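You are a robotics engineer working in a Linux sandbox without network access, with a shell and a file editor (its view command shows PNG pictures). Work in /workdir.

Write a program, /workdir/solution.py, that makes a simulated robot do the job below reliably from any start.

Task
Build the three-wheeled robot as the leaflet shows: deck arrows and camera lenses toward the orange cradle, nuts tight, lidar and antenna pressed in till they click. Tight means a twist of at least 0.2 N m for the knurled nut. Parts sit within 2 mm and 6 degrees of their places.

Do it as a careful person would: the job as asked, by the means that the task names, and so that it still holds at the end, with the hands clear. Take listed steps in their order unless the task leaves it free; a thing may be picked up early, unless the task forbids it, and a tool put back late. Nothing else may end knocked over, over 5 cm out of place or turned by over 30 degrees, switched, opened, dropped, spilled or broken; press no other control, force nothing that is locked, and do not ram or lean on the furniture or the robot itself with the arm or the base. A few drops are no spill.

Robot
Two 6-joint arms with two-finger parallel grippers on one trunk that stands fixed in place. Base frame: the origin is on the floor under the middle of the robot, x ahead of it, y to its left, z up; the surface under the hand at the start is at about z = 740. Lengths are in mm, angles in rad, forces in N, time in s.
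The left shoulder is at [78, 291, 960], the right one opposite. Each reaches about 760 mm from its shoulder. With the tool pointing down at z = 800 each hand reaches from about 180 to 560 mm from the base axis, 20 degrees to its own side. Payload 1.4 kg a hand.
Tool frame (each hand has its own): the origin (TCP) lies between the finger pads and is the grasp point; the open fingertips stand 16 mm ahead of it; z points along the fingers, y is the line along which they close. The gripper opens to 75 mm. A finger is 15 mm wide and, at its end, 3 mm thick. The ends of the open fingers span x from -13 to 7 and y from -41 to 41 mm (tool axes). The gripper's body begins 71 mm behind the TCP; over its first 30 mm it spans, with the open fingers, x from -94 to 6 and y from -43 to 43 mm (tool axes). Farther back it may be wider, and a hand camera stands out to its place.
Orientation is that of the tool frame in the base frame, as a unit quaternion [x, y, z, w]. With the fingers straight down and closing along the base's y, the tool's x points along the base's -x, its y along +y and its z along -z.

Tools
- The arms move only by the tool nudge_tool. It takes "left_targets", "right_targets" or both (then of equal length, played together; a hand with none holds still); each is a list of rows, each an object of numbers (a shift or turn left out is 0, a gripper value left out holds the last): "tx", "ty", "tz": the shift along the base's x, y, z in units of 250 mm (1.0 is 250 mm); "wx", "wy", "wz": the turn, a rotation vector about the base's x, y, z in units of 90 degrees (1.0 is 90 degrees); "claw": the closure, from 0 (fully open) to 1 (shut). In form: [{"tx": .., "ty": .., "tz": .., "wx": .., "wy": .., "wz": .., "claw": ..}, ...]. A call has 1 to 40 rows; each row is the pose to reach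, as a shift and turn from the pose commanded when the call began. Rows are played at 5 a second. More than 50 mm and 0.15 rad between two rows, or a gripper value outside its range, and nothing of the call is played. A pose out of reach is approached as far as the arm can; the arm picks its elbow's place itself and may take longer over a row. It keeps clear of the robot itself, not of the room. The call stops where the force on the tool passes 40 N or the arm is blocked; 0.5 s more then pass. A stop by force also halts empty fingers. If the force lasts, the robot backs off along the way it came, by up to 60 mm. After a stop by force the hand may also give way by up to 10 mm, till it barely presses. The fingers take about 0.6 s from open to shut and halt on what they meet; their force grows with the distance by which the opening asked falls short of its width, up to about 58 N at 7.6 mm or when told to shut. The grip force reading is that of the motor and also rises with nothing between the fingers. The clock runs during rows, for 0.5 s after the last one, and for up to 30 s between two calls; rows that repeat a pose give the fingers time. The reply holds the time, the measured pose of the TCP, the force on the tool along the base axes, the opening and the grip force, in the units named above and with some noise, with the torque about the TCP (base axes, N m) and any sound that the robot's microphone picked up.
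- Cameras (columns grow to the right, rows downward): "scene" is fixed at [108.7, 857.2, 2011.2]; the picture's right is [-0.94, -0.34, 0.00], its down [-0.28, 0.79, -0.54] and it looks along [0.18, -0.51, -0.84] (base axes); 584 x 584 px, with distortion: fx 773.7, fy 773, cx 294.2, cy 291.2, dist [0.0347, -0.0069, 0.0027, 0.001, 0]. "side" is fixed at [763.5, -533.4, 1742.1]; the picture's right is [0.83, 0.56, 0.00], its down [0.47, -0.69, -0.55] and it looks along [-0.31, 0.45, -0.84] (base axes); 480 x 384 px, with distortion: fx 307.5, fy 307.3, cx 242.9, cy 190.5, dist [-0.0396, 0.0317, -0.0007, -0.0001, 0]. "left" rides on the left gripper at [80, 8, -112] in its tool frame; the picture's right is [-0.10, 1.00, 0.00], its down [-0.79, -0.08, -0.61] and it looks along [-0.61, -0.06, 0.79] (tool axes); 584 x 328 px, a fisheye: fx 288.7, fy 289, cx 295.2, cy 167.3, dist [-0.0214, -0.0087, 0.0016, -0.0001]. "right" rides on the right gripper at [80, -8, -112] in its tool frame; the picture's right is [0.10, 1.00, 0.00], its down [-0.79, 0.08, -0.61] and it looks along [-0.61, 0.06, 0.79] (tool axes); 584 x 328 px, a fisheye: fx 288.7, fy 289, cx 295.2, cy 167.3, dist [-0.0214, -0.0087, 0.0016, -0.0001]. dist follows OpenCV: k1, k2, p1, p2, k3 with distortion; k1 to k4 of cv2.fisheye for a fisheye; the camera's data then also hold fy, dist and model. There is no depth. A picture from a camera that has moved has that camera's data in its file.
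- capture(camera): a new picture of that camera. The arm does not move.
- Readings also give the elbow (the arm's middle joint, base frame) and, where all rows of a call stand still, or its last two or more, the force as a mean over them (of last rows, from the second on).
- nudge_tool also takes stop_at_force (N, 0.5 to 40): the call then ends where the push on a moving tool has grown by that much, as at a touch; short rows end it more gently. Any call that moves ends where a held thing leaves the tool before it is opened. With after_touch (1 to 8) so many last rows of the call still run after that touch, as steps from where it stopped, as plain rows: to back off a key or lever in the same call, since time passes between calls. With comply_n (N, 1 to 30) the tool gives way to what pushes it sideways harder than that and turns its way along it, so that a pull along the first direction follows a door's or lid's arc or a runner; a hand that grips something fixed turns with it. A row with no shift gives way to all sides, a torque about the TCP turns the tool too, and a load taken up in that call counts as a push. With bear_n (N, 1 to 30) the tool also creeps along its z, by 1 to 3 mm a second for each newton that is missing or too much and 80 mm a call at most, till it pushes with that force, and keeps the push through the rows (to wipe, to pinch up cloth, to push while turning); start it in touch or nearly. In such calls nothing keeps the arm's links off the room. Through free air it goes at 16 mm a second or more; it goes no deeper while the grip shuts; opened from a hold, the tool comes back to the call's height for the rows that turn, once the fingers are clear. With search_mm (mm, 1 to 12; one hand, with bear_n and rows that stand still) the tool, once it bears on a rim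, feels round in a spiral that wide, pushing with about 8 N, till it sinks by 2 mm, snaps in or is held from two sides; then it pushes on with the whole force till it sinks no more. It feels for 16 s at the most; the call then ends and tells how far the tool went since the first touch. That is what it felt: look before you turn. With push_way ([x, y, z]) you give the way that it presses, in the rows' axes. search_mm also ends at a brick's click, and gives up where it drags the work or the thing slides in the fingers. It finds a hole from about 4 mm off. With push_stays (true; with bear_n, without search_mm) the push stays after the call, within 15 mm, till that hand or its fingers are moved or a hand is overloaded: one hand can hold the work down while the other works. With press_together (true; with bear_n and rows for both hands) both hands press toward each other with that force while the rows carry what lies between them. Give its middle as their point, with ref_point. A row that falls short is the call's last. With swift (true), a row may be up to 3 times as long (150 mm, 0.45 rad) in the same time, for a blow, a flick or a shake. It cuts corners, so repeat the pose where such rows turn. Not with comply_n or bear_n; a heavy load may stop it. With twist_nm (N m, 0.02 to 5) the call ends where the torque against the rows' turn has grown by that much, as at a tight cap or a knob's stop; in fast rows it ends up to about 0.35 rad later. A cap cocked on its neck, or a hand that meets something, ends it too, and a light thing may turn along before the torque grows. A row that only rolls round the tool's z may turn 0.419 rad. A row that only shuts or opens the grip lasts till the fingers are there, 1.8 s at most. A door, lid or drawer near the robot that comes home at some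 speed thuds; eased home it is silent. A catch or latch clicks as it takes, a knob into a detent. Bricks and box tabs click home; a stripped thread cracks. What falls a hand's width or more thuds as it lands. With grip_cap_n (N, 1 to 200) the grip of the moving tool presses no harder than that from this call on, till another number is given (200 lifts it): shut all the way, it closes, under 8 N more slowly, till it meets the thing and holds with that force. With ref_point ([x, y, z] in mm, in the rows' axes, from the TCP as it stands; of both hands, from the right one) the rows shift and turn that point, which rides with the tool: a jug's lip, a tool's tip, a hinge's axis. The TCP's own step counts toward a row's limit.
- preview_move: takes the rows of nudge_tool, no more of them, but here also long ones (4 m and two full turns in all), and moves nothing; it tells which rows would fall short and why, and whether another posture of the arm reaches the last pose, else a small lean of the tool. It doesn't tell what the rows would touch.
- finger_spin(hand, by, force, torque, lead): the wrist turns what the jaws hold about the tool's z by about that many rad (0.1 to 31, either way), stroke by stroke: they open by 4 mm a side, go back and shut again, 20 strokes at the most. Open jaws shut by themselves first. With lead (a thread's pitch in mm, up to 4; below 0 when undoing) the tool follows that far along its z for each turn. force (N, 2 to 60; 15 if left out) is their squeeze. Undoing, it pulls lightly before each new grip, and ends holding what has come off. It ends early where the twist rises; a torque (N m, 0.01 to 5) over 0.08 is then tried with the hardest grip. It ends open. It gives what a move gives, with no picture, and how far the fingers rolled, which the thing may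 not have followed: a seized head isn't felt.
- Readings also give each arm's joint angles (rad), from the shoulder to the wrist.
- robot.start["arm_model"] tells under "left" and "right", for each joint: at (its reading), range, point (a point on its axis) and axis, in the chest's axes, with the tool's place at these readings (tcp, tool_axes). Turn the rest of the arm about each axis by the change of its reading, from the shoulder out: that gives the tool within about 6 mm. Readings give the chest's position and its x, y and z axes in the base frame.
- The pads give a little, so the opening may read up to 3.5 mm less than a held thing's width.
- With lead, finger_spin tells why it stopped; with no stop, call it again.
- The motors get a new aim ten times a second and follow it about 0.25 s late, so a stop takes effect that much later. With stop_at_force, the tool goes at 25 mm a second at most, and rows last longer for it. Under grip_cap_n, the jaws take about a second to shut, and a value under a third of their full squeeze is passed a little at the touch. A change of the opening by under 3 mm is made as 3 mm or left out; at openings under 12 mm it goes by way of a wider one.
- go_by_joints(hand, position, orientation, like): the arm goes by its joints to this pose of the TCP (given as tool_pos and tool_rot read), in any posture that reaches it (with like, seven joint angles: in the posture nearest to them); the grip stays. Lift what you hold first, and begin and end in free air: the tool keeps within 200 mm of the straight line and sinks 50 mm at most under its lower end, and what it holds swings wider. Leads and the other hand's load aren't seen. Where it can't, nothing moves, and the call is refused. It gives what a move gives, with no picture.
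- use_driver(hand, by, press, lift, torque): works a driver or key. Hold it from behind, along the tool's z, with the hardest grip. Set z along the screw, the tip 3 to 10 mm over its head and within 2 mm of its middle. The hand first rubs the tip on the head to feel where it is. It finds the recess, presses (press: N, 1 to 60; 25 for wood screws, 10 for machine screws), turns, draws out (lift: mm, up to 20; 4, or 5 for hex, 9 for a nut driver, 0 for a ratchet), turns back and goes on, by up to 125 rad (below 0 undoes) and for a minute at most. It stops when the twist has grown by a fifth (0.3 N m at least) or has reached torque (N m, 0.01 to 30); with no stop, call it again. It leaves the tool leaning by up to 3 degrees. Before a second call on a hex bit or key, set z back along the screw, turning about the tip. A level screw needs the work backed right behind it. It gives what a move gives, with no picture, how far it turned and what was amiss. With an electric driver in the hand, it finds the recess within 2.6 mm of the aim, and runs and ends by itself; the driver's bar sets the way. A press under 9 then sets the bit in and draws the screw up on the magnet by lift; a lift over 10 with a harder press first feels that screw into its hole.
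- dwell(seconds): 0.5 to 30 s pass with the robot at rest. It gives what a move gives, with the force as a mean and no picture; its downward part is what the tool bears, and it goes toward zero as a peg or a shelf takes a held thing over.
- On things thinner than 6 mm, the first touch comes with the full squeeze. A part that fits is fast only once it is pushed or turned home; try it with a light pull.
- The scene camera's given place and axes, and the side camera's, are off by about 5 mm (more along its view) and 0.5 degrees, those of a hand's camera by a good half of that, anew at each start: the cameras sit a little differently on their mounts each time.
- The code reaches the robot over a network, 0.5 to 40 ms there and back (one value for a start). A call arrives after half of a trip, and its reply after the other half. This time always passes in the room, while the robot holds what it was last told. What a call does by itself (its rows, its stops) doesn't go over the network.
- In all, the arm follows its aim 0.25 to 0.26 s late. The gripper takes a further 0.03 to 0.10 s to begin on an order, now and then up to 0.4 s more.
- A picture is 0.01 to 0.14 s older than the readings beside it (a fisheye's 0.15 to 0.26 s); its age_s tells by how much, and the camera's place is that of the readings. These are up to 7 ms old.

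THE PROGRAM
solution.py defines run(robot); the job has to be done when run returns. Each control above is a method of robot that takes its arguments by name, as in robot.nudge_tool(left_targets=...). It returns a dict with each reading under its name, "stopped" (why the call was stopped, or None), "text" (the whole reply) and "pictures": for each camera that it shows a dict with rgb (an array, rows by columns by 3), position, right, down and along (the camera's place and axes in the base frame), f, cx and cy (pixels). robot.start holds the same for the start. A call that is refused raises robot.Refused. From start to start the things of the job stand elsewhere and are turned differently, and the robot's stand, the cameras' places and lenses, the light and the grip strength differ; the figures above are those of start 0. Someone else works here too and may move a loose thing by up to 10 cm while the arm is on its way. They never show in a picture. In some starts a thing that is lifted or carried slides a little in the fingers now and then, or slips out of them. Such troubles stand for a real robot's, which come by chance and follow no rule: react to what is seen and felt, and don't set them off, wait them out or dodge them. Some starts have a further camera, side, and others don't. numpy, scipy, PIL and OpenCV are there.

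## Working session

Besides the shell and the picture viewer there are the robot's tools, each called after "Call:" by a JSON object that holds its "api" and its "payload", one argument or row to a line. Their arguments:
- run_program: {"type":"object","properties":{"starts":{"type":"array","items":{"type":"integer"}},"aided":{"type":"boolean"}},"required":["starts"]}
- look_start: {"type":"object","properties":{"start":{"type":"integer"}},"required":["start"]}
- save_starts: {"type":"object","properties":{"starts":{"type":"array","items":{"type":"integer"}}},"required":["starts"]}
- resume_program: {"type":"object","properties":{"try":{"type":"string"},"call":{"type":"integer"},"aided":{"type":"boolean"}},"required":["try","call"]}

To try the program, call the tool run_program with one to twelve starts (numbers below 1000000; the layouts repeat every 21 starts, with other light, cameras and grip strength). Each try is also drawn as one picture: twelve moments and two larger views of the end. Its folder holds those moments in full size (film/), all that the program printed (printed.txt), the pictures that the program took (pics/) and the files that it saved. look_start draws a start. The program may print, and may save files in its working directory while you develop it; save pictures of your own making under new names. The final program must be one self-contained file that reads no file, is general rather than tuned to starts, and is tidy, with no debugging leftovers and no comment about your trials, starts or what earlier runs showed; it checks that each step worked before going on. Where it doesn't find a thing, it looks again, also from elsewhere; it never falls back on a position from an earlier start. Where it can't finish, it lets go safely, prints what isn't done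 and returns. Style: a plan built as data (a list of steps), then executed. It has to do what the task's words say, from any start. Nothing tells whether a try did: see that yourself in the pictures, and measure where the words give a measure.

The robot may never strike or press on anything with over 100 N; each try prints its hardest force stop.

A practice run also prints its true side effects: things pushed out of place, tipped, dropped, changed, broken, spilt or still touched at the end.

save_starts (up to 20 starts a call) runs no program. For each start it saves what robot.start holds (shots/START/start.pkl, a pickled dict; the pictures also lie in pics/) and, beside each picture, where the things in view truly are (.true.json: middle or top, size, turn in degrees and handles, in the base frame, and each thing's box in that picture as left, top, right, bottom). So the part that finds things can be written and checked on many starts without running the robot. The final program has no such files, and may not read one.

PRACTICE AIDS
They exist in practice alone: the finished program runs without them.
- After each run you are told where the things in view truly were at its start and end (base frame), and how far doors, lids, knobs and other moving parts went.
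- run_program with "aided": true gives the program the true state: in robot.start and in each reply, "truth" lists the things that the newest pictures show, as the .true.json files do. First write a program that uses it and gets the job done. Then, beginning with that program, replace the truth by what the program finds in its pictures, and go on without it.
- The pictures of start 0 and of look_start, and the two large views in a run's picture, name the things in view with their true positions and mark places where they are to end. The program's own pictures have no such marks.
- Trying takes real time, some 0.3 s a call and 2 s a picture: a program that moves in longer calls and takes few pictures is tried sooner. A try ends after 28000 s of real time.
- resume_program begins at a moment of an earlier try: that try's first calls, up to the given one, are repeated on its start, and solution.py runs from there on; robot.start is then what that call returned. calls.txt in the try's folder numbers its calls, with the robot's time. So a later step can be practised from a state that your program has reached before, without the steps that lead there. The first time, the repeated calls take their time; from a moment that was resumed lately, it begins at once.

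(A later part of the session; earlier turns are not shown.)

```bash
cd /workdir; cat src/i_grasps.py src/c_parts.py
```

```text
# ---------------------------------------------------------------- grasps and moves

HOVER, DETOUR, GRAZE = 45.0, 2.5, -2.0
NUT_WIDTH, NUT_FREE = 26.2, 37.5
ACROSS = turn("z", np.pi / 2)
PAD = np.array([(4.9, 13.3), (-3.6, 13.3), (-22, -8), (4.9, -8)])
LOW_BALLS = np.array([(82, 0, -115, 18), (5, 0, 14.5, 1.5), (-3, 0, 14.5, 1.5), (-85, 0, -66, 14), (-44, 0, -165, 35)])
PINCHES = turn("y", np.pi - radians(np.arange(42, 63, 2))) @ shift(4.6, 0, -14.3)

# Pairs of faces that the pads can take: the frame between them, whose y is the line of closing, then their
# distance and their half sizes along x and z. A cylinder is touched along a line, so one half size is 0.
HANDLES = {
    "drive": [(np.eye(4), 35.1, 13.5, 14.4),
              *((shift(29.2) @ turn("x", radians(roll)), 51.2, 9.5, 0) for roll in range(-36, 37, 9))],
    "short": [(np.eye(4), 14, 0, 15)],
    "long": [(np.eye(4), 14, 0, 25)],
    "lower": [(shift(-8.1, 0, 10) @ ACROSS, 42.4, 39, 6), (shift(52.1, 0, 7.5) @ ACROSS, 40.4, 31, 3.5),
              (shift(52.1, 0, 7.5), 62.4, 20, 3.5), *((shift(-8.1, y, 10), 2.3, 12, 6) for y in (-38.1, 38.1))],
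    "upper": [*((shift(z=10.5) @ way, 37, 0, 6.5) for way in ROUND[:12]), (shift(57.9, 0, 7.5) @ ACROSS, 30.3, 36, 3.5)],
    "nut": [(shift(z=11.65), NUT_WIDTH, 0, 5.3)],
    "battery": [(shift(z=15) @ ACROSS, 35.3, 35.5, 15), (shift(z=15), 71, 17.6, 15)],
    "computer": [(shift(z=8.35) @ ACROSS, 33, 27.6, 8.35), (shift(z=8.35), 55.2, 16.5, 8.35)],
    "stereo": [(shift(z=14) @ ACROSS, 22.6, 14, 14), (shift(z=14), 64.6, 11.3, 14)],
    "lidar": [(shift(z=32.8), 46.2, 0, 10.5)],
    "antenna": [(shift(z=48), 8.3, 0, 20)],
}


class Grasps:
    """The tool poses, in a part's frame, at which the pads hold it firmly and nothing else of the hand touches it."""

    def __init__(self, kind):
        shape, found, pad = SHAPES[kind], [], ConvexHull(PAD).equations
        leans = turn("y", np.pi + radians(np.arange(-135, 136, 7.5)))
        for frame, width, half_x, half_z in HANDLES[kind]:
            face = np.array([(x, 0, z) for x in np.arange(-half_x, half_x + 0.1, 1.5) for z in np.arange(-half_z, half_z + 0.1, 0.5)])
            heights = np.linspace(-half_z, half_z, 2 * int(half_z / 6) + 3) if half_z else [0]
            anchors = [(0, 0, z) for z in heights] + [(x, 0, half_z / 2) for x in (5 - half_x, half_x - 5) if half_x > 15]
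            depths = shift(z=[-4.5, -8, -11.5] if half_x * half_z == 0 else [-7.5, -11])[:, None, None, None]
            tools = (pose(at=anchors)[:, None, None] @ leans[:, None] @ HALF_TURNS @ depths).reshape(-1, 4, 4)
            points = carry(inverse(tools), face)[..., ::2]
            touch = (points @ pad[:, :2].T + pad[:, 2] < 0).all(-1)[..., None]
            count = touch.sum(1) + 1e-6
            middle = (points * touch).sum(1) / count
            extent = np.sqrt(((points - middle[:, None]) ** 2 * touch).sum((1, 2)) / count[:, 0])
            tools = frame @ tools
            balls = placed(tools, hand_balls("left", width + 5))
            gap = (shape.distance(balls[..., :3].reshape(-1, 3)).reshape(len(tools), -1) - balls[..., 3]).min(1)
            lever = norm(tools[:, :3, 3] + 7 * tools[:, :3, 2] - shape.middle, axis=1)
            cost = ((3.5 / np.maximum(extent, 0.1)) ** 2 + (lever / 40) ** 2 + (max(width - 55, 0) / 9) ** 2
                    + 2 * (width < 6) + 2 * abs(frame[2, 1]) + 0.7 * (half_z == 0))
            found += [(tools[k], width, cost[k]) for k in np.flatnonzero((extent > 1.9) & (gap > 0.5))]
        tools, widths, costs = (np.array(column) for column in zip(*found))
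        signs = ((KINDS[kind].turns[:, None] @ tools) * np.sqrt(np.arange(2, 18)).reshape(4, 4)).sum((2, 3)).min(0)
        unlike = np.unique(signs.round(5), return_index=True)[1]
        self.tools, self.widths, self.costs = tools[unlike], widths[unlike], costs[unlike]


@dataclass
class Move:
    """One pick and one put of a part: at its seat if final, else on the bench."""
    arm: Arm
    grasp: np.ndarray
    width: float
    target: np.ndarray
    final: bool
    cost: float


class Planner:
    """Chooses hand and grasp for taking a part to its seat, or to a spot on the bench from which that is easier."""

    def __init__(self, rig):
        self.rig, self.sight, self.grasps = rig, rig.sight, {kind: Grasps(kind) for kind in HANDLES}

    def costs(self, body, frames, grasps, widths, rise=HOVER, careful=True, stretch=8):
        """For each arm, part frame and grasp, how awkward it is to come down on the part from that far above."""
        tools = frames[:, None] @ grasps
        low = (tools[..., 2, :] @ np.c_[LOW_BALLS[:, :3], np.ones(len(LOW_BALLS))].T - LOW_BALLS[:, 3]).min(-1)
        index = np.nonzero((low > BENCH + GRAZE) & (tools[..., 2, 2] < 0.05) & (abs(tools[..., 2, 1]) < 0.7))
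        costs = np.full((2, *tools.shape[:2]), np.inf)
        for arm, cost in zip(self.rig.arms.values(), costs):
            ends = arm.joints_for(shift(z=[0, rise])[:, None] @ tools[index])
            cost[index] = arm.strain(ends).mean(0) + 0.8 * (1 + tools[index][:, 2, 2]) + 2 * tools[index][:, 2, 1] ** 2
            elbow = np.nan_to_num(ends[..., 2]).min(0)
            cost[index] += stretch * (np.maximum(1.05 - elbow, 0) ** 2 + np.maximum(1.4 - elbow, 0) ** 2 / 25)
            if careful:
                space, gaps = Space(arm, skip=[body]), np.where(np.isfinite(cost), FAR, GRAZE)
                for height, width in itertools.product(rise * np.linspace(0, 1, 3 + int(rise / 40)) ** 1.5, set(widths)):
                    open_ = np.argwhere((gaps > GRAZE) & (widths == width))
                    for first in range(0, len(open_), 1000):
                        chunk = tuple(open_[first:first + 1000].T)
                        found = space.clearance(arm.joints_for(backed(tools[chunk], height)), min(width + 7, OPEN), loaded=False)
                        gaps[chunk] = np.minimum(gaps[chunk], np.nan_to_num(found, nan=GRAZE))
                cost += np.where(gaps > GRAZE, np.maximum(6 - gaps, 0) ** 2 / 14 + 8 * np.maximum(1 - gaps, 0), np.inf)
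        return costs

    def spots(self, body):
        """Part frames at free places, indexed by place and heading, then by turns that don't matter; and their costs."""
        sight, shape, known = self.sight, body.shape, KINDS[body.kind]
        places = np.mgrid[215:620:13, -600:600:13, BENCH:BENCH + 1].reshape(3, -1).T + np.r_[sight.random.uniform(0, 13, 2), 0]
        if body.kind in ("lower", "upper"):
            places[:80] = carry(sight.station, DECK_RACKS.repeat(40, 0) + sight.random.uniform(-1, 1, (80, 3)) * (28, 24, 0))
        reach = norm((shape.edge_points - shape.middle)[:, :2], axis=1).max()
        disc = np.mgrid[-96:97:12, -96:97:12, 9:10].reshape(3, -1).T
        disc = np.vstack([disc[norm(disc[:, :2], axis=1) < reach], *carry(ROUND, [(reach, 0, 9), (reach, 0, 60)])])
        balls = placed(pose(at=places), np.c_[disc, np.zeros(len(disc))])
        room = Space(self.rig.arms["left"], skip=[body]).gaps(balls, floor=1).min(1)
        room[:80] *= 2 if body.kind in ("lower", "upper") else 1
        room[~sight.on_bench(places, reach + 25)] = 0
        far = np.array([norm((places - arm_base(hand))[:, :2], axis=1) for hand in HANDS])
        chosen, free = [], room > 6.5
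        for distance in [far.max(0), *far] * 6:
            if free.any():
                chosen.append(np.where(free, abs(distance - 400) / 10 - np.minimum(room, 25), np.inf).argmin())
                free &= norm(places - places[chosen[-1]], axis=1) > 30 + 3 * len(chosen)
        stance = known.stances[0] @ shift(*-shape.middle)
        stance = shift(z=-carry(stance, shape.corners)[:, 2].min()) @ stance
        headings = UPRIGHT if len(known.turns) >= len(ROUND) else ROUND[:len(ROUND) // len(known.turns)]
        frames = pose(at=places[chosen])[:, None, None] @ headings[:, None] @ stance @ known.turns
        return frames.reshape(-1, len(known.turns), 4, 4), np.repeat(np.maximum(25 - room[chosen], 0) / 15, len(headings))

    def plan(self, body, seats, seat_costs, rise, whim):
        """The first move of the cheapest way to any of these seat frames; None if the part cannot be taken where it is.

        The costs of the picks are blurred by the whim, so that a further try is not the same as the last.
        """
        grasps, turns = self.grasps[body.kind], KINDS[body.kind].turns
        picks = self.costs(body, self.sight.where(body) @ turns, grasps.tools, grasps.widths)
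        picks += whim * self.sight.random.random(picks.shape) + whim * self.sight.random.random((2, 1, 1))
        puts = self.costs(body, seats, grasps.tools, grasps.widths, rise, stretch=50) + seat_costs[..., None]
        ranks = [(costs.min((0, 1)) + grasps.costs) for costs in (picks, puts)]
        if not np.isfinite(ranks[0]).any():
            return None
        chosen = np.unique([np.argsort(rank)[:150] for rank in (*ranks, (picks.min(1) + puts.min(1)).min(0) + grasps.costs)])
        picks, puts, effort = picks[..., chosen], puts[..., chosen], grasps.costs[chosen]
        tools, widths = grasps.tools[chosen], grasps.widths[chosen]
        taken, seated = picks.min(1) + effort, puts.min(1)
        onward = seated
        if (taken + seated).min() >= ranks[0].min() + ranks[1].min() + DETOUR:
            spots, spot_costs = self.spots(body)
            rests = self.costs(body, spots.reshape(-1, 4, 4), tools, widths, careful=False).reshape(2, *spots.shape[:2], len(chosen))
            checked = set()
            while len(spots):
                onward, rest = seated, rests.min(2)
                for _ in range(2):
                    values = (rest + (onward + effort)[:, None]).min((0, 2)) + spot_costs + DETOUR
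                    detours = rest + values[:, None]
                    onward = np.minimum(seated, detours.min(1))
                side, grasp = np.unravel_index((taken + onward).argmin(), taken.shape)
                spot = detours[side, :, grasp].argmin()
                if spot in checked or seated[side, grasp] <= onward[side, grasp]:
                    break
                checked.add(spot)
                rests[:, spot] = self.costs(body, spots[spot], tools, widths)
        total = taken + onward
        note("plan", body.kind, "direct", (taken + seated).min(), "best", total.min(), "pick", ranks[0].min(), "seat", ranks[1].min())  #dbg
        if not np.isfinite(total).any():
            raise Trouble(f"no grasp takes the {body.name} to its place")
        side, grasp = np.unravel_index(total.argmin(), total.shape)
        final = seated[side, grasp] <= onward[side, grasp]
        target = seats[puts[side, :, grasp].argmin()] if final else spots[spot, rests[side, spot, :, grasp].argmin()]
        spun = turns[picks[side, :, grasp].argmin()]
        return Move(self.rig.arms[HANDS[side]], spun @ tools[grasp], widths[grasp], target @ inverse(spun), final, total.min())

    def stroke(self, body, seat):
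        """A long and easy clockwise turn of the nut.

        Gives the arm, its first tool pose from the nut's foot, the angle, and the height of that foot over the seat
        at which the hand stops following it down, so as to pass over whatever stands beside it.
        """
        grasps, turns = self.grasps[body.kind], np.concatenate([ROUND[::-1]] * 2)
        costs = self.costs(body, pose(at=seat[:3, 3]) @ ROUND[::-1], grasps.tools, grasps.widths + 5, 8, stretch=0)
        costs = np.tile(costs, (1, 2, 1)) + grasps.costs + np.where(grasps.tools[:, 2, 2] < -0.68, 0, 30)
        best = np.inf, None, None
        for count in range(3, 16):
            spans = sliding_window_view(costs, count, 1)
            effort = (spans.mean(-1) + 6) / (count - 1)
            side, first, grasp = np.unravel_index(effort.argmin(), effort.shape)
            if effort.min() < best[0]:
                best = effort.min(), self.rig.arms[HANDS[side]], turns[first] @ grasps.tools[grasp], (count - 1) * radians(15)
        if best[1] is None:
            raise Trouble(f"no hand can turn the {body.name}")
        _, arm, first, span = best
        postures = arm.joints_for(pose(at=seat[:3, 3]) @ turn("z", np.linspace(0, -span, 30)) @ first)
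        gap = min(Space(arm, skip=[body]).clearance(postures, NUT_FREE + more, loaded=False).min() for more in (0, 4, 8))
        return arm, first, span, min(4 - gap, 3.5)

    def haul(self, body, whim):
        """The arm, a pinch that bites past the part's nearer flank however askew, its width, and a free way to drag it nearer."""
        frame, tools, sizes = self.sight.where(body), [], []
        points, middle = carry(frame, body.shape.edge_points), carry(frame, body.shape.middle)
        heights = BENCH + np.maximum(np.array([0.6, 0.75, 0.9]) * np.ptp(points[:, 2]), 13)
        for heading, bite, height in itertools.product(turn("z", radians(np.arange(-90, 91, 6))), (5, 7, 9, 12, 16), heights):
            along, across = (points @ heading[:3, :2]).T
            tip = along[abs(across - (across.max() + across.min()) / 2) > np.ptp(across) / 2 - 0.7].min() + bite
            low, high = np.percentile(across[along < tip + 4], (0, 100))
            if high - low < OPEN - 7:
                tools += list(heading @ shift(tip, (low + high) / 2, height) @ PINCHES)
                sizes += [(4 * np.ceil((high - low) / 4), bite)] * len(PINCHES)
        tools, (widths, bites) = np.reshape(tools, (-1, 4, 4)), np.reshape(sizes, (-1, 2)).T
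        costs = self.costs(body, UPRIGHT, tools, widths, stretch=2)[:, 0] + 120 / bites + (np.maximum(widths - 52, 0) / 7) ** 2
        if not np.isfinite(costs).any():
            return None
        side, best = np.unravel_index((costs + whim * self.sight.random.random(costs.shape)).argmin(), costs.shape)
        arm = self.rig.arms[HANDS[side]]
        out = arm.outward(middle)
        ways = carry(turn("z", radians(np.arange(-75, 76, 15))), np.outer((-35, -55, -80), out)).reshape(-1, 3) + 2 * UP
        stages = pose(at=ways[:, None] * np.linspace(0.25, 1, 4)[:, None])
        room = Space(arm, skip=[body]).gaps(placed(stages, np.r_[middle, norm((points - middle)[:, :2], axis=1).max()][None]), floor=1)
        efforts = self.costs(body, stages.reshape(-1, 4, 4), tools[[best]], widths[[best]], 10, stretch=0)[side].reshape(len(ways), -1)
        efforts = np.minimum(efforts, 100).mean(1) + np.maximum(8 - room, 0).max((1, 2)) + ways @ out / 4
        note("haul", arm.hand, "cost", costs[side, best], "bite", bites[best], "width", widths[best], "lean", np.degrees(np.arccos(-tools[best][2, 2])), np.degrees(arm.joints_for(tools[best])), "way", ways[efforts.argmin()], efforts.min(), room[efforts.argmin()].min())  #dbg
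        return arm, inverse(frame) @ tools[best], widths[best], ways[efforts.argmin()]

    def spot_for(self, arm):
        """Where the arm can set down what it holds."""
        body = arm.load
        spots, spot_costs = self.spots(body)
        frames, grasp = spots.reshape(-1, 4, 4), inverse(self.sight.belief.values[body])
        for careful in (True, False):
            costs = self.costs(body, frames, grasp[None], np.array([arm.opening]), careful=careful)[HANDS.index(arm.hand), :, 0]
            if np.isfinite(costs).any():
                return frames[(costs + spot_costs.repeat(spots.shape[1])).argmin()]
        raise Trouble(f"there is no place to set the {body.name} down")
# ---------------------------------------------------------------- the kit, the station and the hand

STUD_OUT, STUD_TOP = 66.0, 131.0
THIRDS = turn("z", np.arange(3) * 2 * np.pi / 3)
STATION = turn("z", np.pi)
LYING = turn("y", np.pi / 2)
BENCH_AREA = np.array([(-235, -620), (465, 615)])
DECK_RACKS = np.array([(45, 235, 12), (45, -235, 12)])


def hexagon(far, near):
    half = (near - far / 2) / np.sin(np.pi / 3)
    return np.vstack(carry(THIRDS, [(far, -half, 0), (far, half, 0)]))[:, :2]


def cradle(material):
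    return [box(xs, (side * inner, side * 22.2), (29.9, 41.3), material) for side in (-1, 1)
            for xs, inner in (((59.9, 96.2), 18.7), ((59.9, 63.3), 14.1), ((92.7, 96.2), 14.1))]


def rim(middle, half_x, half_y, top, material):
    """A rectangular frame on a deck, given by its inner half sizes."""
    wall = 2.25
    x0, x1, y = middle - half_x, middle + half_x, half_y + wall
    return [box(xs, ys, (3.5, top), material) for xs, ys in (
        ((x0 - wall, x0), (-y, y)), ((x1, x1 + wall), (-y, y)),
        ((x0 - wall, x1 + wall), (half_y, y)), ((x0 - wall, x1 + wall), (-y, -half_y)))]


def deck(material, arrows):
    solids = [cylinder(86.05, 0, 3.5, material, sides=72),
              *threefold([cylinder(3.25, 1, 3.55, "hole", (-STUD_OUT, 0), sides=12)])]
    for x, y in arrows:
        solids += [prism([(x, y - 13.2), (x, y + 13.2), (x + 15.6, y)], 1, 3.6, "orange"),
                   box((x - 10.3, x), (y - 4.8, y + 4.8), (1, 3.6), "orange")]
    return solids


def spacer(half, material):
    return [cylinder(7, -half, half, material), cylinder(3.05, -half - 0.05, half + 0.05, "hole", sides=12)]


# Sections of a finger: z, x from, x to, gap to the pad's plane, thickness at the front and at the back.
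FINGER = np.array([(14.3, -4.6, 6.6, 0, 2.7, 2), (-12.4, -28.9, 6.6, 0.35, 7.5, 3), (-40, -60, 7.1, 2.1, 18.4, 7)])


def finger(side):
    sections = [[(front, side * gap, z), (front, side * thick, z), (back, side * gap, z), (back, side * thin, z)]
                for z, back, front, gap, thick, thin in FINGER]
    return [(np.array(a + b), "gripper") for a, b in zip(sections, sections[1:])]


def racks():
    """The racks on the bench, from the middle of the jig, in which the chassis' orange cradle points along -x."""
    solids = [box((-158, -121), (165, 385), (0, 16), "fixture"), box((-188, -163), (-406, -135), (0, 6), "fixture"),
              box((-20, 110), (-408, -372), (0, 14.5), "fixture"), box((-25, 115), (-418, -360), (0, 4), "fixture")]
    solids += [box((-5, 95), (y - 5, y + 5), (0, 12), "fixture") for y in (-280, -190, 190, 280)]
    solids += [cylinder(2.5, 6, 20, "steel", (-175, -155 - 46 * k), sides=8) for k in range(6)]
    return solids


CHASSIS = [prism(hexagon(96.7, 80), 25.9, 29.9, "plate"), *cradle("orange"), *threefold(cradle("black"))[6:],
           *threefold([cylinder(2.85, 29.9, 130.6, "steel", (-STUD_OUT, 0), sides=16)])]
JIG = [prism(hexagon(92.7, 75.8), 0, 25.9, "wood"),
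       *threefold([box((-89.8, -81), (-14.75, 14.75), (26.4, 33.4), "dark"), box((-89.8, -75.8), (-14.75, 14.75), (0, 26.4), "wood")])]
SOLIDS = {
    "station": CHASSIS + JIG,
    "chassis": CHASSIS,
    "jig": JIG,
    "racks": racks(),
    "trunk": [box((-80, 167), (-433, 433), (798, 861), "unknown"), box((-80, 110), (-300, 300), (0, 798), "unknown"),
              cylinder(32, 861, 1900, "unknown", (-48, 0), sides=8),
              *(cylinder(46, 861, 985, "unknown", arm_base(hand)[:2], sides=8) for hand in HANDS)],
    "leaflet": [box((0, 192), (-210, 210), (0, 3), "paper"),
                *moved(turn("y", radians(29.5)), [box((0, 3), (-210, 210), (1, 303), "paper")]),
                (np.array([(x, y, z) for x, z in ((6, 3), (190, 3), (125, 210)) for y in (-140, 140)], float), "unknown")],
    "drive": [box((-13.55, 13.55), (-17.55, 17.55), (-14.45, 14.45), "alloy"),
              *moved(LYING, [cylinder(11.9, -43.7, -13.55, "steel"), cylinder(11.9, -51.5, -43.7, "black"),
                             cylinder(25.6, 19, 39.5, "rubber"), cylinder(19, 19, 40, "blue")])],
    "short": spacer(15, "ink"),
    "long": spacer(25, "red"),
    "lower": [*deck("teal", [(-12.8, -62.2), (-12.8, 62.2)]), *rim(-8.1, 18.95, 36.95, 16, "rim"),
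              *rim(52.1, 17.95, 28.95, 11, "rim")],
    "upper": [*deck("white", [(-27.5, -50.1)]), *rim(57.9, 12.9, 33.9, 11, "black"),
              cylinder(18.5, 3.5, 17, "black", sides=32), cylinder(10.1, 3.5, 17.05, "hole"),
              cylinder(7.5, 3.5, 12.6, "brass", (-30.2, 52)), cylinder(3.6, 3.5, 12.65, "hole", (-30.2, 52), sides=12)],
    "nut": [cylinder(13.1, 6.3, 17, "brass"), cylinder(5.9, 0, 6.3, "brass"), cylinder(2.8, -0.05, 17.05, "hole", sides=12)],
    "battery": [box((-17.65, 17.65), (-35.5, 35.5), (0, 30), "yellow"), box((-12, 12), (-25, 25), (1, 30.1), "label")],
    "computer": [box((-16.5, 16.5), (-27.6, 27.6), (0, 16.7), "purple"), box((-12.9, 12.9), (-22.5, 22.5), (16.7, 22), "fins")],
    "stereo": [box((-11.3, 11.3), (-32.3, 32.3), (0, 27.95), "case"), box((-11.25, 11.25), (-32.25, 32.25), (1, 28), "fixture"),
               box((0, 11.4), (-30, 30), (10.9, 25.5), "black")],
    "lidar": [cylinder(9.1, 0, 8.3, "black"), cylinder(24.65, 8.3, 22.3, "dark", sides=32),
              cylinder(23.1, 22.3, 43.35, "black", sides=32), cylinder(23.05, 23, 43.4, "dark", sides=32)],
    "antenna": [cylinder(3.2, -8, 0, "brass", sides=12), cylinder(6.2, 0, 24.4, "black", sides=16),
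                cylinder(4.6, 24.4, 78, "black", top_radius=3.6, sides=16)],
    "finger+": finger(1),
    "finger-": finger(-1),
    "palm": [box((-98, 10), (-66, 66), (-75, -38), "unknown"), cylinder(33, -260, -75, "unknown", (-44, 0), sides=8),
             box((-20, 68), (-12, 12), (-122, -106), "unknown")],
}
SHAPES = {kind: Shape(solids) for kind, solids in SOLIDS.items()}

UPRIGHT = np.eye(4)[None]
TUMBLES = np.concatenate([turn("x", radians([90, 180, 270])), turn("y", radians([90, 270]))])
ROUND = turn("z", np.arange(24) * np.pi / 12)
HALF_TURNS = turn("z", np.array([0, np.pi]))
ROUND_BOTH_WAYS = np.concatenate([ROUND, ROUND @ turn("x", np.pi)])


@dataclass
class Kind:
    """What the bodies of one shape have in common."""
    name: str
    stances: np.ndarray
    turns: np.ndarray
    tilts: float = radians(2)
    raised: float = 1.0
    swing: float = np.pi


KINDS = {
    "station": Kind("chassis in its jig", STATION[None], UPRIGHT, radians(0.01), 0, 0.6),
    "leaflet": Kind("leaflet", UPRIGHT, UPRIGHT, radians(0.01), 0, 0.6),
    "lower": Kind("lower deck", UPRIGHT, UPRIGHT, radians(6)),
    "upper": Kind("upper deck", UPRIGHT, UPRIGHT, radians(6)),
    "battery": Kind("battery", UPRIGHT, HALF_TURNS),
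    "computer": Kind("computer", UPRIGHT, HALF_TURNS),
    "drive": Kind("drive unit", turn("y", radians([-11.3, 0])), UPRIGHT, radians(12)),
    "lidar": Kind("lidar", UPRIGHT, ROUND),
    "antenna": Kind("antenna", np.array([np.eye(4), turn("y", radians(91))]), ROUND),
    "long": Kind("long spacer", np.array([np.eye(4), LYING]), ROUND_BOTH_WAYS, radians(6)),
    "nut": Kind("nut", UPRIGHT, ROUND),
    "stereo": Kind("stereo camera", UPRIGHT, UPRIGHT),
    "short": Kind("short spacer", np.array([np.eye(4), LYING]), ROUND_BOTH_WAYS, radians(6)),
}


def finger_balls():
    """Balls (x, y, z, radius) that fill the finger on the side of +y, its pad at y = 0."""
    balls = []
    for z in (14.5, 11, 7, 3, -2, -8, -15, -23, -32, -42, -52):
        back = np.interp(-z, (-16, 12.4, 40, 52), (-5, -29, -60, -96))
        radius = np.interp(-z, (-16, 12.4, 40, 52), (1.5, 3.7, 9.2, 12))
        count = int((7 - back - 2 * radius) / max(4, 1.5 * radius)) + 2
        balls += [(x, radius, z, radius) for x in np.linspace(back + radius, 7 - radius, count)]
    return np.array(balls)


FINGER_BALLS = finger_balls()
PALM_BALLS = np.array([(x, y, -66, 12) for x in np.linspace(-85, -2, 6) for y in np.linspace(-32, 32, 5)]
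                      + [(x, y, -88, 14) for x in np.linspace(-80, -8, 4) for y in (-29, 0, 29)]
                      + [(-44, 0, z, 31) for z in (-110, -135, -165)] + [(x, 0, -114, 7) for x in range(0, 70, 12)])


def hand_balls(hand, opening):
    """Balls that fill a hand, in its tool frame. They swell away from the tips, where the hand's place is less sure."""
    one = FINGER_BALLS + (0, opening / 2, 0, 0)
    balls = np.vstack([one, one * (1, -1, 1, 1), PALM_BALLS, (82, -8 * SIDE[hand], -115, 16)])
    balls[:, 3] += 0.025 * np.maximum(np.hypot(balls[:, 0], balls[:, 2]) - 30, 0)
    return balls


def link_balls(hand, joints):
    """Balls along the wrist and the arm, in the base frame."""
    frames = arm_frames(hand, joints)
    along = [(3, [(-64, 0, 72, 40), (0, 0, 30, 38), (0, 0, 0, 42)]),
             (2, [(0, 0, 0, 50), (-55, 0, 45, 52), *((-60, 0, z, 44) for z in (100, 150, 200))]),
             (1, [(0, 0, 264 * u, 48) for u in (0.55, 0.78)])]
    return np.concatenate([placed(frames[link], np.array(balls, float)) for link, balls in along], -2)


def placed(frame, balls):
    middles = carry(frame, balls[:, :3])
    return np.concatenate([middles, np.broadcast_to(balls[:, 3:], middles.shape[:-1] + (1,))], -1)
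```

```bash
cd /workdir; sed -n 255,287p src/j_hands.py; W=230 ./n 037 "  swing\|  see\|checkpoint\|hover\|gripped" | sed -n 1,200p | cut -c1-230 | grep -n "STEP 3" ; W=230 ./n 035 "  swing\|  see\|checkpoint\|gripped\|  rub" | awk '/STEP 3 /,/STEP 7 /' | cut -c1-220 | head -70
```

```text
        ways = np.array([np.r_[out, 0, 0, 0], np.r_[side, 0, 0, 0], np.r_[UP, 0, 0, 0], np.r_[0, 0, 0, UP]]) @ slopes
        outward, across, about = np.zeros((3, 6))
        outward[1:3], across[0] = np.linalg.solve(ways[[0, 2], 1:3], (1, 0)), 1 / ways[1, 0]
        about[[0, 5]] = np.linalg.solve(ways[[1, 3]][:, [0, 5]], (0, 1)) * (step.kind in DECKS)

        def off():
            miss = twist_at(self.foot(body, step) - self.sight.where(body)[:3, 3]) @ self.miss(body, step)
            return -miss[:3] @ out, -miss[:3] @ side

        press, clicks = arm.friction.lag(arm.joints, 1)[1] + radians(0.45), self.rig.clicks
        aim = arm.reading + arm.friction.lag(arm.joints, np.array([0, 0, -0.8 * bool(advance), 0, 0, 0]))
        aim += slopes[2] * -2 / 1000 / STIFFNESS - off()[1] * across
        swing, last, heights = 7, off(), [self.height(body, step)]
        for count in range(24):
            aloft = bool(advance) and heights[-1] > level + 0.5
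            if aloft and count > 3 and heights[-3] - heights[-1] < 0.5:
                level, aloft, press = heights[-1], False, press - radians(0.24)
            press += radians(0.12) * (aloft and count > 0)
            fall = np.clip(heights[-1] - level - 0.5, 0, 6) if aloft else 1.5 * (heights[-1] < step.entry - 1.8)
            aim[1] = arm.reading[1] + press + fall / -ways[2, 1]
            aim += outward * advance * (np.clip(-2.5 - last[0], 0, 2) + (not aloft))
            arm.send([aim + (-1) ** count * swing * across + (-1) ** (count // 2) * radians(2) * about * (not aloft)], pace=4)
            now = off()
            heights.append(self.height(body, step))
            note("  rub", count, self.state(arm, step), "swing", swing, "lag", np.degrees(arm.aim - arm.reading))  #dbg
            if heights[-1] < level - depth or self.rig.clicks > clicks:
                return norm(now) < 5
            if now[0] > 3 or not advance and count > 4:
                break
            swing, last = np.clip(swing + 0.4 * (5.5 - abs(now[1] - last[1])) * (count > 0), 4, 12), now
        return False

    def insert(self, arm, step, move):
170:[464 727s] === STEP 3 short
[191 379s] === STEP 3 short
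[191 381s] plan short direct 1.26 best 1.26 pick 0.37 seat 0.93
[191 381s] move right 14 True [490.24 -17.63 785. ] [ 58.71 40.91 118.38 -19.91 -38.3 -34.26] [ 29.47 39.88 112.85 -23.19 -12.3 -9.24]
[200 397s] pick miss [-0.92 -0.14 -0.42 -0.14 0.28 -0.06] above 25.90 opening 30.00
[210 423s] hover [-4.78 -0.81 8.47 2.54 -4.27 -0. ]
[214 429s] approach [-2.52 1.18 1.93 2.34 -3.94 -0. ] lean [ 2.38 -4.14 -0. ]
[222 455s] down [ 0.61 -0.2 -101.72 0.22 -0.35 -0. ] -0.72 to 0.00
[228 461s] verify 0.76 [ 0.14 0.49 -0.08 -0.08 -0.21 -0. ] 0.76 [ 0.05 0.6 -0.01 -0.36 -0.59 -0. ]
[228 462s] === STEP 4 short
[228 466s] plan short direct 0.80 best 0.80 pick 0.69 seat 0.46
[228 466s] move right 14 True [391.11 39.84 785. ] [ 9.41 43.55 109.32 52.92 -1.5 1.68] [ 57.95 54.77 74.5 50.74 21.71 -92.17]
[235 477s] pick miss [ 0.51 -0.82 -0.31 0.13 0.16 -0.09] above 24.74 opening 27.00
[246 513s] hover [-5.06 0.94 10.04 3.27 -3.52 0. ]
[252 527s] approach [-1.33 1.61 1.85 4.44 -3.83 0. ] lean [ 3.38 -3.37 -0. ]
[255 543s] down [ 0.79 -1.23 -95.28 -0.75 -0.5 -0. ] 5.72 to 0.00
[262 565s] down [ 0.92 -2.07 -95.57 -1.59 -1.48 -0. ] 5.43 to 0.00
[269 586s] down [ 1.38 -2.06 -94.63 -1.14 -1.35 -0. ] 6.37 to 0.00
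[281 611s] verify 0.70 [-0.33 -0.22 0.31 0.48 -0.13 0. ] 0.70 [-0.36 -0.25 0.31 1.14 -0.32 0. ]
[281 611s] === STEP 5 short
[281 615s] plan short direct 0.56 best 0.56 pick 0.41 seat 0.47
[281 615s] move right 14 True [391.24 -74.57 784.98] [-48.89 51.95 90.44 59.78 -7.05 19.49] [ 18.45 40.27 103.4 35.76 -22.53 94.36]
[288 628s] pick miss [ 1.1 0.44 0.51 -0.07 0.27 -0.1 ] above 27.69 opening 30.00
[298 655s] hover [-5.26 0.8 8.49 2.31 -3.85 0. ]
[302 660s] approach [-1.55 0.53 3.88 2.55 -4.26 0. ] lean [ 2.34 -4.16 -0. ]
[307 683s] down [ 0.46 0.87 -100.17 0.3 0.18 0. ] 0.83 to 0.00
[313 690s] verify 0.73 [-0.23 0.23 0.01 -0.12 1.12 0. ] 0.74 [-0.37 0.2 0.15 -0.32 2.36 0. ]
[313 691s] === STEP 6 lower
[313 691s] plan lower direct 1.31 best 1.31 pick 0.42 seat 1.17
[313 691s] move left 42.40 True [424.85 -18.13 800.01] [-4.46 45.69 90.29 42.05 29.81 84.52] [-35.1 45.66 78.9 37.81 24.67 50.98]
[320 701s] pick miss [ 0.21 0.5 -0.67 -0.07 0.1 0.22] above 16.02 opening 58.40
[331 724s] hover [-4.23 1.85 7.53 0.2 1.27 0.13]
[335 730s] approach [-2.57 0.52 2.74 0.16 1.46 0. ] lean [ 0. 1.16 -0. ]
[344 764s] down [ -0.29 0.08 -70.62 0.28 0.18 -0.16] 0.38 to 0.00
[350 773s] verify 0.78 [-0.13 -0.27 -0.54 -0.08 -0.12 -0.29] 0.80 [-0.15 -0.4 -0.73 -0.14 -0.15 -0.31]
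[350 774s] === STEP 7 computer
```

```bash
cd /workdir; W=230 ./n 037 "  swing\|checkpoint" | awk '/STEP 3 /,0' | cut -c1-220 | head -70; cat runs/037_start115/printed.txt 2>/dev/null | tail -5; ls; ls tries 2>/dev/null | tail -3
```

```text
[464 727s] === STEP 3 short
[464 728s] plan short direct 1.25 best 1.25 pick 0.37 seat 0.94
[464 728s] move left 14 True [597.85 81.62 785.13] [-17.21 33.69 135.05 -23.82 42.21 43.74] [-16.34 53.96 84.99 -7.82 22.93 18.39]
[472 738s] pick miss [-0.03 2.14 0.76 0.02 0.19 0.13] above 25.88 opening 30.00
[474 739s] gripped 13.80 14 50.40
[477 744s] see (0.93) 1.66 0.91
[481 754s] see (0.94) 0.80 0.93
[483 760s] hover [-4.19 0.02 11.41 -1.33 -5.04 0. ]
[486 762s] see (0.86 0.00) 0.38 0.69
[486 762s] see (0.90 0.85) 0.55 0.87
[487 764s] approach [-0.18 -1.25 4.74 -1.4 -5.07 0. ] lean [-1.28 -4.6 0. ]
[488 765s] rub 0 [-1.08 1.9 -1.05 -1.18 -4.5 0. ] swing 7 lag [ 0.5 1.45 -0.49 1.5 -0.18 -0. ]
[489 767s] rub 1 [-1.46 0.09 -1.78 -1.19 -4.38 0. ] swing 7.00 lag [-0.56 1.67 -0.67 1.39 -0.29 -0.01]
[490 769s] rub 2 [-1.28 2.03 -1.98 -1.14 -4.4 0. ] swing 8.48 lag [ 0.64 1.67 -0.78 1.4 -0.17 -0.01]
[491 770s] rub 3 [-1.1 0.19 -2.01 -1.07 -4.44 0. ] swing 9.90 lag [-0.72 1.86 -0.92 1.41 0.05 -0.02]
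[492 773s] rub 4 [-0.71 3.68 -1.53 -1.25 -4.33 0. ] swing 11.36 lag [ 0.73 1.78 -0.8 1.11 -0.34 0.1 ]
[493 775s] rub 5 [-0.04 0.16 -1.29 -1.21 -4.47 0. ] swing 12.17 lag [-0.94 1.68 -0.89 1.19 -0.17 -0.01]
[494 777s] rub 6 [ 0.08 3.9 -1.52 -1.28 -4.44 0. ] swing 12.96 lag [ 0.88 1.64 -0.99 1.22 -0.34 0.09]
[495 780s] rub 7 [ 0.94 -0.23 -2.04 -1.06 -4.53 0. ] swing 13.66 lag [-0.95 1.58 -0.96 1.2 0.22 -0.01]
[496 783s] rub 8 [ 1.75 3.79 -5.75 -1.17 -4.16 0. ] swing 14.21 lag [ 1.06 1.18 -0.63 1.1 -0.3 0.1 ]
[497 789s] down [ 38.58 4.55 -24.98 -6.78 -8.65 -0. ] 76.02 to 0.00
[498 795s] rub 0 [ 37.07 3.95 -24.47 -9.35 -6.75 -0.01] swing 7 lag [-0.35 1.69 0.59 1.77 -1.63 3.09]
[501 798s] see (0.54 0.00) 2.44 0.41
[501 798s] see (0.00 0.54) 2.44 0.41
[501 798s] see (0.70 0.89) 8.59 0.67
[501 798s] see (0.00 0.71) 7.81 0.45
[501 799s] see (0.49 0.43) 5.98 0.36
[501 799s] see (0.79 0.72) 10.36 0.59
[502 808s] down [ 29.68 6.19 -26.8 -6.82 -9.15 -0. ] 74.20 to 0.00
[503 816s] rub 0 [ 27.93 3.97 -25.8 -9.67 -7.42 -0.01] swing 7 lag [-0.37 1.66 0.32 2.7 -1.41 3.31]
[506 820s] see (0.61 0.00) 2.54 0.46
[506 820s] see (0.00 0.61) 2.54 0.46
[506 820s] see (0.64 0.00) 5.37 0.43
[506 820s] see (0.83 0.60) 5.47 0.64
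[506 821s] see (0.79 0.85) 7.71 0.69
[506 822s] see (0.00 0.50) 12.06 0.22
[507 832s] TEXT (stopped in row 11 (left hand): the force on the tool passed its limit at 49 N (the readings are from after the stop); the commanded pose is now the measured one)
[507 832s] TROUBLE the left arm was stopped: stopped in row 11 (left hand): the force on the tool passed its limit at 49 N (the readings are from after the stop); the commanded pose is now the measured one
[513 847s] plan short direct 1.34 best 1.34 pick 0.60 seat 0.94
[513 847s] move left 14 True [598.32 81.28 785.13] [-26.97 51.97 63. 25.92 -26.81 -29.57] [-16.27 53.75 84.8 -7.44 23.09 18.42]
[516 851s] relocate (short) ([602.37 82.22 866.17])
[522 861s] plan short direct 2.62 best 2.62 pick 0.69 seat 0.94
[522 861s] move right 14 True [598.95 80.94 785.19] [-11.52 45.32 102.51 35.16 -52.98 -92.78] [34.07 62.69 65.88 0. -8.85 -6.17]
[533 873s] pick miss [2.19 3.76 2.1 0.25 0.52 0.72] above 23.77 opening 30.00
[536 875s] gripped 13.80 14 50.20
[539 879s] see (0.93) 1.97 0.90
[543 890s] see (0.95) 0.59 0.94
[545 896s] hover [-1.17 -7.19 15.14 1.87 -6.56 0.03]
[548 898s] see (0.96 0.95) 0.29 0.95
[549 901s] approach [-2.83 -0.33 3.96 2.17 -4.36 0.02] lean [ 2.37 -4.14 -0. ]
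[550 904s] rub 0 [-3.23 0.65 2.2 1.83 -4.31 0.02] swing 7 lag [ 0.56 2.26 -0.52 1.6 0.39 0.72]
[551 906s] rub 1 [-3.48 -2.36 2.24 1.99 -4.24 0.02] swing 7.00 lag [-0.17 2.5 -0.75 1.62 1.03 0.96]
[552 908s] rub 2 [-3.27 0.56 1.97 1.98 -4.24 0.02] swing 8.00 lag [ 0.74 2.57 -0.79 1.61 0.94 0.95]
[553 910s] rub 3 [-3.16 -2.76 1.81 1.98 -4.26 0.02] swing 9.03 lag [-0.3 2.66 -0.88 1.61 1.16 1.07]
[554 913s] rub 4 [-2.36 0.13 2.58 2.06 -4.33 0.02] swing 9.90 lag [ 0.98 2.35 -0.9 1.54 1.16 1.06]
[555 915s] rub 5 [-2.41 -4.04 2.34 2.03 -4.35 0.02] swing 10.95 lag [-0.37 2.12 -1.13 1.6 1.15 1.06]
[556 918s] rub 6 [-1.82 -0.76 2.61 2. -4.43 0.02] swing 11.48 lag [ 1.11 2.04 -1.11 1.55 0.82 1.06]
[557 920s] rub 7 [ -3.19 -11.18 -1.07 1.65 -3.99 0.02] swing 12.37 lag [ 0.09 1.86 -1.26 1.21 1.05 1.13]
[558 923s] rub 8 [-4.6 -3.92 -5.81 1.16 -3.43 0.02] swing 10.40 lag [ 1.24 1.79 -1.32 0.65 0.64 1.13]
[561 926s] see (0.96 0.94) 0.74 0.94
[561 926s] missed [-4.94 -6.89 -5.36 0.57 -3.87 0.02]
[565 932s] see (0.96 0.95) 0.11 0.95
[566 933s] hover [-2.91 -4.56 14.21 2.59 -5.15 0.03]
[569 936s] see (0.96 0.89) 0.24 0.92
[570 938s] approach [-1.86 -0.56 3.61 2.41 -4.06 0.02] lean [ 2.4 -4.13 -0. ]
[571 940s] rub 0 [-2.29 0.25 2.16 2.09 -4.17 0.02] swing 7 lag [ 0.51 2.33 -0.7 1.87 0.32 0.74]
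[572 942s] rub 1 [-2.7 -2.14 2.14 2.4 -3.95 0.02] swing 7.00 lag [-0.15 2.43 -0.74 1.87 1.13 0.82]
[573 944s] rub 2 [-2.56 -0.21 2.27 2.41 -3.96 0.02] swing 8.24 lag [ 0.82 2.56 -0.73 1.87 1.11 0.82]
[574 946s] rub 3 [-2.33 -2.86 1.92 2.48 -3.93 0.02] swing 9.67 lag [-0.26 2.57 -0.64 1.86 1.41 0.93]
[575 949s] rub 4 [-1.93 -0.6 2.46 2.52 -3.99 0.02] swing 10.81 lag [ 1.1 2.38 -0.71 1.85 1.37 0.92]
Trying again: the left arm was stopped: stopped in row 13 (left hand): the force on the tool passed its limit at 40 N (the readings are from after the stop); the commanded pose is now the measured one.
Trying again: the fingers do not get down beside the short spacer.
Giving up: the short spacer could not be fitted.
Not fitted: short spacer, short spacer, lower deck, computer, battery, long spacer, long spacer, long spacer, upper deck, nut, nut, nut, antenna, lidar, stereo camera
calls 962 pics 231 real 1845s in calls 1665s
dev
n
pics
runs
shots
solution.py
src
start0
tmp
```

```bash
cd /workdir; W=230 ./n 035 "  swing\|checkpoint" | awk '/STEP 4 /,/STEP 5 /' | cut -c1-220 | head -50;  W=230 ./n 035 "  swing\|checkpoint\|  see\|  rub" | awk '/STEP 9 /,/STEP 13 /' | cut -c1-220 | head -50; cat n
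```

```text
[228 462s] === STEP 4 short
[228 466s] plan short direct 0.80 best 0.80 pick 0.69 seat 0.46
[228 466s] move right 14 True [391.11 39.84 785. ] [ 9.41 43.55 109.32 52.92 -1.5 1.68] [ 57.95 54.77 74.5 50.74 21.71 -92.17]
[235 477s] pick miss [ 0.51 -0.82 -0.31 0.13 0.16 -0.09] above 24.74 opening 27.00
[237 479s] gripped 13.20 14 54.20
[240 485s] see (0.75) 1.73 0.70
[240 485s] see (0.86) 2.79 0.78
[240 486s] see (0.88) 4.81 0.74
[244 502s] see (0.55) 1.86 0.50
[244 502s] see (0.52) 3.78 0.42
[244 502s] see (0.43) 17.11 0.18
[246 513s] hover [-5.06 0.94 10.04 3.27 -3.52 0. ]
[249 517s] see (0.56 0.55) 2.39 0.49
[249 517s] see (0.58 0.49) 1.66 0.49
[249 517s] see (0.68 0.67) 1.92 0.62
[249 517s] see (0.84 0.52) 8.38 0.44
[249 517s] see (0.59 0.85) 8.41 0.48
[249 518s] see (0.89 0.55) 8.71 0.47
[252 527s] approach [-1.33 1.61 1.85 4.44 -3.83 0. ] lean [ 3.38 -3.37 -0. ]
[253 530s] rub 0 [-1.76 3.14 -2.06 4.08 -3.54 0. ] swing 7 lag [ 0.46 1.38 -0.5 0.21 -0.98 0.08]
[254 532s] rub 1 [-1.28 0.01 -4.51 3.89 -3.43 0. ] swing 7.00 lag [-0.74 1.55 -0.39 0.2 -0.95 0.09]
[255 543s] down [ 0.79 -1.23 -95.28 -0.75 -0.5 -0. ] 5.72 to 0.00
[256 546s] rub 0 [ 0.28 1.07 -95.18 -0.86 -0.48 -0. ] swing 7 lag [ 0.61 2.05 0.03 -0.09 -1.07 0.03]
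[257 549s] rub 1 [ 0.33 -1.72 -95.08 -0.88 -0.52 -0. ] swing 7.00 lag [-0.67 2. 0.04 -0.08 -1.12 0.03]
[258 552s] rub 2 [ 0.46 0.75 -95.02 -1.15 -0.79 -0. ] swing 8.08 lag [ 0.63 1.89 0.11 -0.12 -1.51 0.03]
[259 555s] rub 3 [ 0.38 -2.25 -95.08 -1.24 -0.74 -0. ] swing 9.30 lag [-1.01 1.97 0.16 -0.19 -1.52 0.13]
[260 559s] rub 4 [ 0.15 1.39 -95.09 -1.4 -0.92 -0. ] swing 10.30 lag [ 0.73 1.97 0.12 -0.21 -1.73 0.03]
[261 562s] rub 5 [ 0.4 -2.75 -95.2 -1.5 -1.04 -0. ] swing 11.04 lag [-1.29 1.9 0.2 -0.2 -1.9 0.04]
[262 565s] down [ 0.92 -2.07 -95.57 -1.59 -1.48 -0. ] 5.43 to 0.00
[263 567s] rub 0 [ 0.8 0.25 -94.87 -1.87 -1.79 -0. ] swing 7 lag [ 0.64 2. 0.11 -0.11 -1.46 0.01]
[264 570s] rub 1 [ 0.95 -2.39 -95.17 -1.88 -1.78 -0. ] swing 7.00 lag [-0.64 1.93 0.18 -0.1 -1.46 0. ]
[265 573s] rub 2 [ 0.67 0.53 -95.04 -2.23 -2.06 -0. ] swing 8.14 lag [ 0.61 1.91 0.19 -0.22 -1.87 0.01]
[266 576s] rub 3 [ 0.93 -2.51 -95.07 -2.29 -2.14 -0. ] swing 9.17 lag [-1.05 1.93 0.29 -0.22 -1.97 0.02]
[267 579s] rub 4 [ 0.65 1.14 -95.29 -2.52 -2.24 -0. ] swing 10.16 lag [ 0.67 1.89 0.39 -0.4 -2.16 0.01]
[268 582s] rub 5 [ 0.68 -2.7 -95.56 -2.57 -2.18 -0. ] swing 10.89 lag [-1.29 1.92 0.54 -0.49 -2.14 0.02]
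[269 586s] down [ 1.38 -2.06 -94.63 -1.14 -1.35 -0. ] 6.37 to 0.00
[270 590s] rub 0 [ 0.53 0.31 -95.14 -1.45 -1.43 -0. ] swing 7 lag [ 0.62 1.91 0.03 -0.06 -1.3 0.01]
[271 592s] rub 1 [ 0.67 -2.33 -95.34 -1.5 -1.41 -0. ] swing 7.00 lag [-0.66 1.88 0.18 -0.13 -1.31 0.03]
[272 595s] rub 2 [ 0.48 0.35 -95.21 -1.8 -1.67 -0. ] swing 8.14 lag [ 0.62 1.89 0.2 -0.22 -1.7 0.02]
[273 598s] rub 3 [ 0.73 -2.38 -95.26 -1.83 -1.64 -0. ] swing 9.27 lag [-1.05 1.96 0.3 -0.24 -1.69 0.12]
[274 600s] rub 4 [ 0.51 0.64 -95.2 -1.85 -1.71 -0. ] swing 10.38 lag [ 0.84 2.03 0.21 -0.23 -1.76 0.02]
[275 604s] rub 5 [ 0.72 -2.7 -95.27 -1.93 -1.79 -0. ] swing 11.38 lag [-1.31 1.89 0.32 -0.24 -1.88 0.02]
[281 611s] verify 0.70 [-0.33 -0.22 0.31 0.48 -0.13 0. ] 0.70 [-0.36 -0.25 0.31 1.14 -0.32 0. ]
[281 611s] === STEP 5 short
[439 1008s] === STEP 9 long
[439 1013s] plan long direct 0.45 best 0.45 pick 0.32 seat 0.35
[439 1013s] move right 14 True [490.27 -18.83 828.99] [ -7.49 25.84 127.55 24.68 30. 83.43] [ 29.85 45.26 78.5 30.74 -14.5 -26.05]
[447 1026s] pick miss [ 0.34 -0.93 0.18 -0.1 -0.17 -0.13] above 37.00 opening 27.00
[449 1027s] gripped 13.90 14 54.10
[457 1054s] hover [-5.39 1.79 8.08 2.23 -3.68 0. ]
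[461 1060s] approach [-1.75 -0.02 3.17 2.55 -4.34 0. ] lean [ 2.34 -4.16 -0. ]
[470 1108s] down [ 0.79 1.31 -66.2 0.35 -0.09 0. ] 0.80 to 0.00
[476 1117s] verify 0.81 [-0.53 -0.44 -0.41 -0.64 0.56 -0. ] 0.83 [-0.54 -0.45 -0.48 -0.69 0.62 -0. ]
[476 1117s] === STEP 10 long
[476 1125s] plan long direct 0.39 best 0.39 pick 0.32 seat 0.33
[476 1125s] move right 14 True [391.74 39.03 828.95] [-15.42 17.52 140.21 10.37 18.72 53.63] [ 42.7 44.34 77.96 42.79 -16.65 -44.18]
[483 1138s] pick miss [ 0.19 0.16 -1.03 -0.1 0.08 -0.01] above 37.00 opening 30.00
[485 1140s] gripped 13.80 14 54.10
[494 1169s] hover [-5.23 1.83 8.4 3.46 -3.02 0. ]
[498 1175s] approach [-2.37 -0.03 2.77 3.2 -3.66 0. ] lean [ 3.34 -3.42 -0. ]
[506 1223s] down [ 0.97 0.43 -66.59 0.32 -0.04 0. ] 0.41 to 0.00
[512 1232s] verify 0.76 [-0.4 -0.61 -0.04 -1.28 0.15 -0. ] 0.78 [-0.43 -0.5 -0.29 -1.49 0.13 -0. ]
[512 1233s] === STEP 11 long
[512 1240s] plan long direct 0.33 best 0.33 pick 0.32 seat 0.33
[512 1240s] move right 14 True [391.2 -75.16 829.06] [-57.5 29.76 121.45 33.56 -3.69 47.42] [24.11 33.81 97.46 48.64 -7.54 99.46]
[519 1253s] pick miss [ 0.88 -0.45 0.69 0.27 0.36 -0.13] above 37.00 opening 30.00
[521 1255s] gripped 13.00 14 54.00
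[529 1274s] hover [-3.62 0.12 9.89 2.17 -4.28 0.01]
[533 1278s] approach [-1.17 0.45 2.14 2.18 -4.1 0. ] lean [ 2.35 -4.16 -0. ]
[537 1299s] down [ 0.99 -0.1 -66.12 0.2 -0.41 0. ] 0.88 to 0.00
[543 1311s] verify 0.77 [-0.01 0.17 -0.34 -0. 0.4 -0. ] 0.78 [-0.02 0.2 -0.33 0.02 0.39 -0. ]
[543 1311s] === STEP 12 upper
[543 1312s] plan upper direct 1.62 best 1.62 pick 1.56 seat 1.56
[543 1312s] move right 37.00 True [424. -18.29 853.99] [ 8.29 38.04 105.03 19.98 13.57 35.83] [39.86 43.2 69.68 60.28 20.7 69.03]
[550 1319s] pick miss [ 1.09 -0.83 0.09 0. 0. 0. ] above 18.45 opening 53.00
[552 1321s] gripped 37.10 37.00 53.60
[561 1342s] hover [-6.15 0.35 8.5 -0.14 1.26 0.08]
[565 1347s] approach [-1.09 0.45 3.85 -0.06 1.23 0.17] lean [ 0.01 1.16 -0. ]
[569 1368s] down [ 0.28 0.58 -16.12 0.34 0.1 -0.1 ] 0.88 to 0.00
[575 1378s] verify 0.84 [-0.28 0.45 0.31 -0.29 -0.18 0.46] 0.85 [-0.32 0.5 0.37 -0.33 -0.2 0.43]
[575 1378s] === STEP 13 nut
#!/bin/bash
# n [run] [grep -v pattern]: short notes of a run
d=$(ls -d /workdir/runs/${1:-}* | tail -1); echo $d; grep -v " fit \|candidate\|found ${2:+\\|$2}" $d/notes.txt | sed 's/  */ /g' | cut -c1-${W:-200}
```

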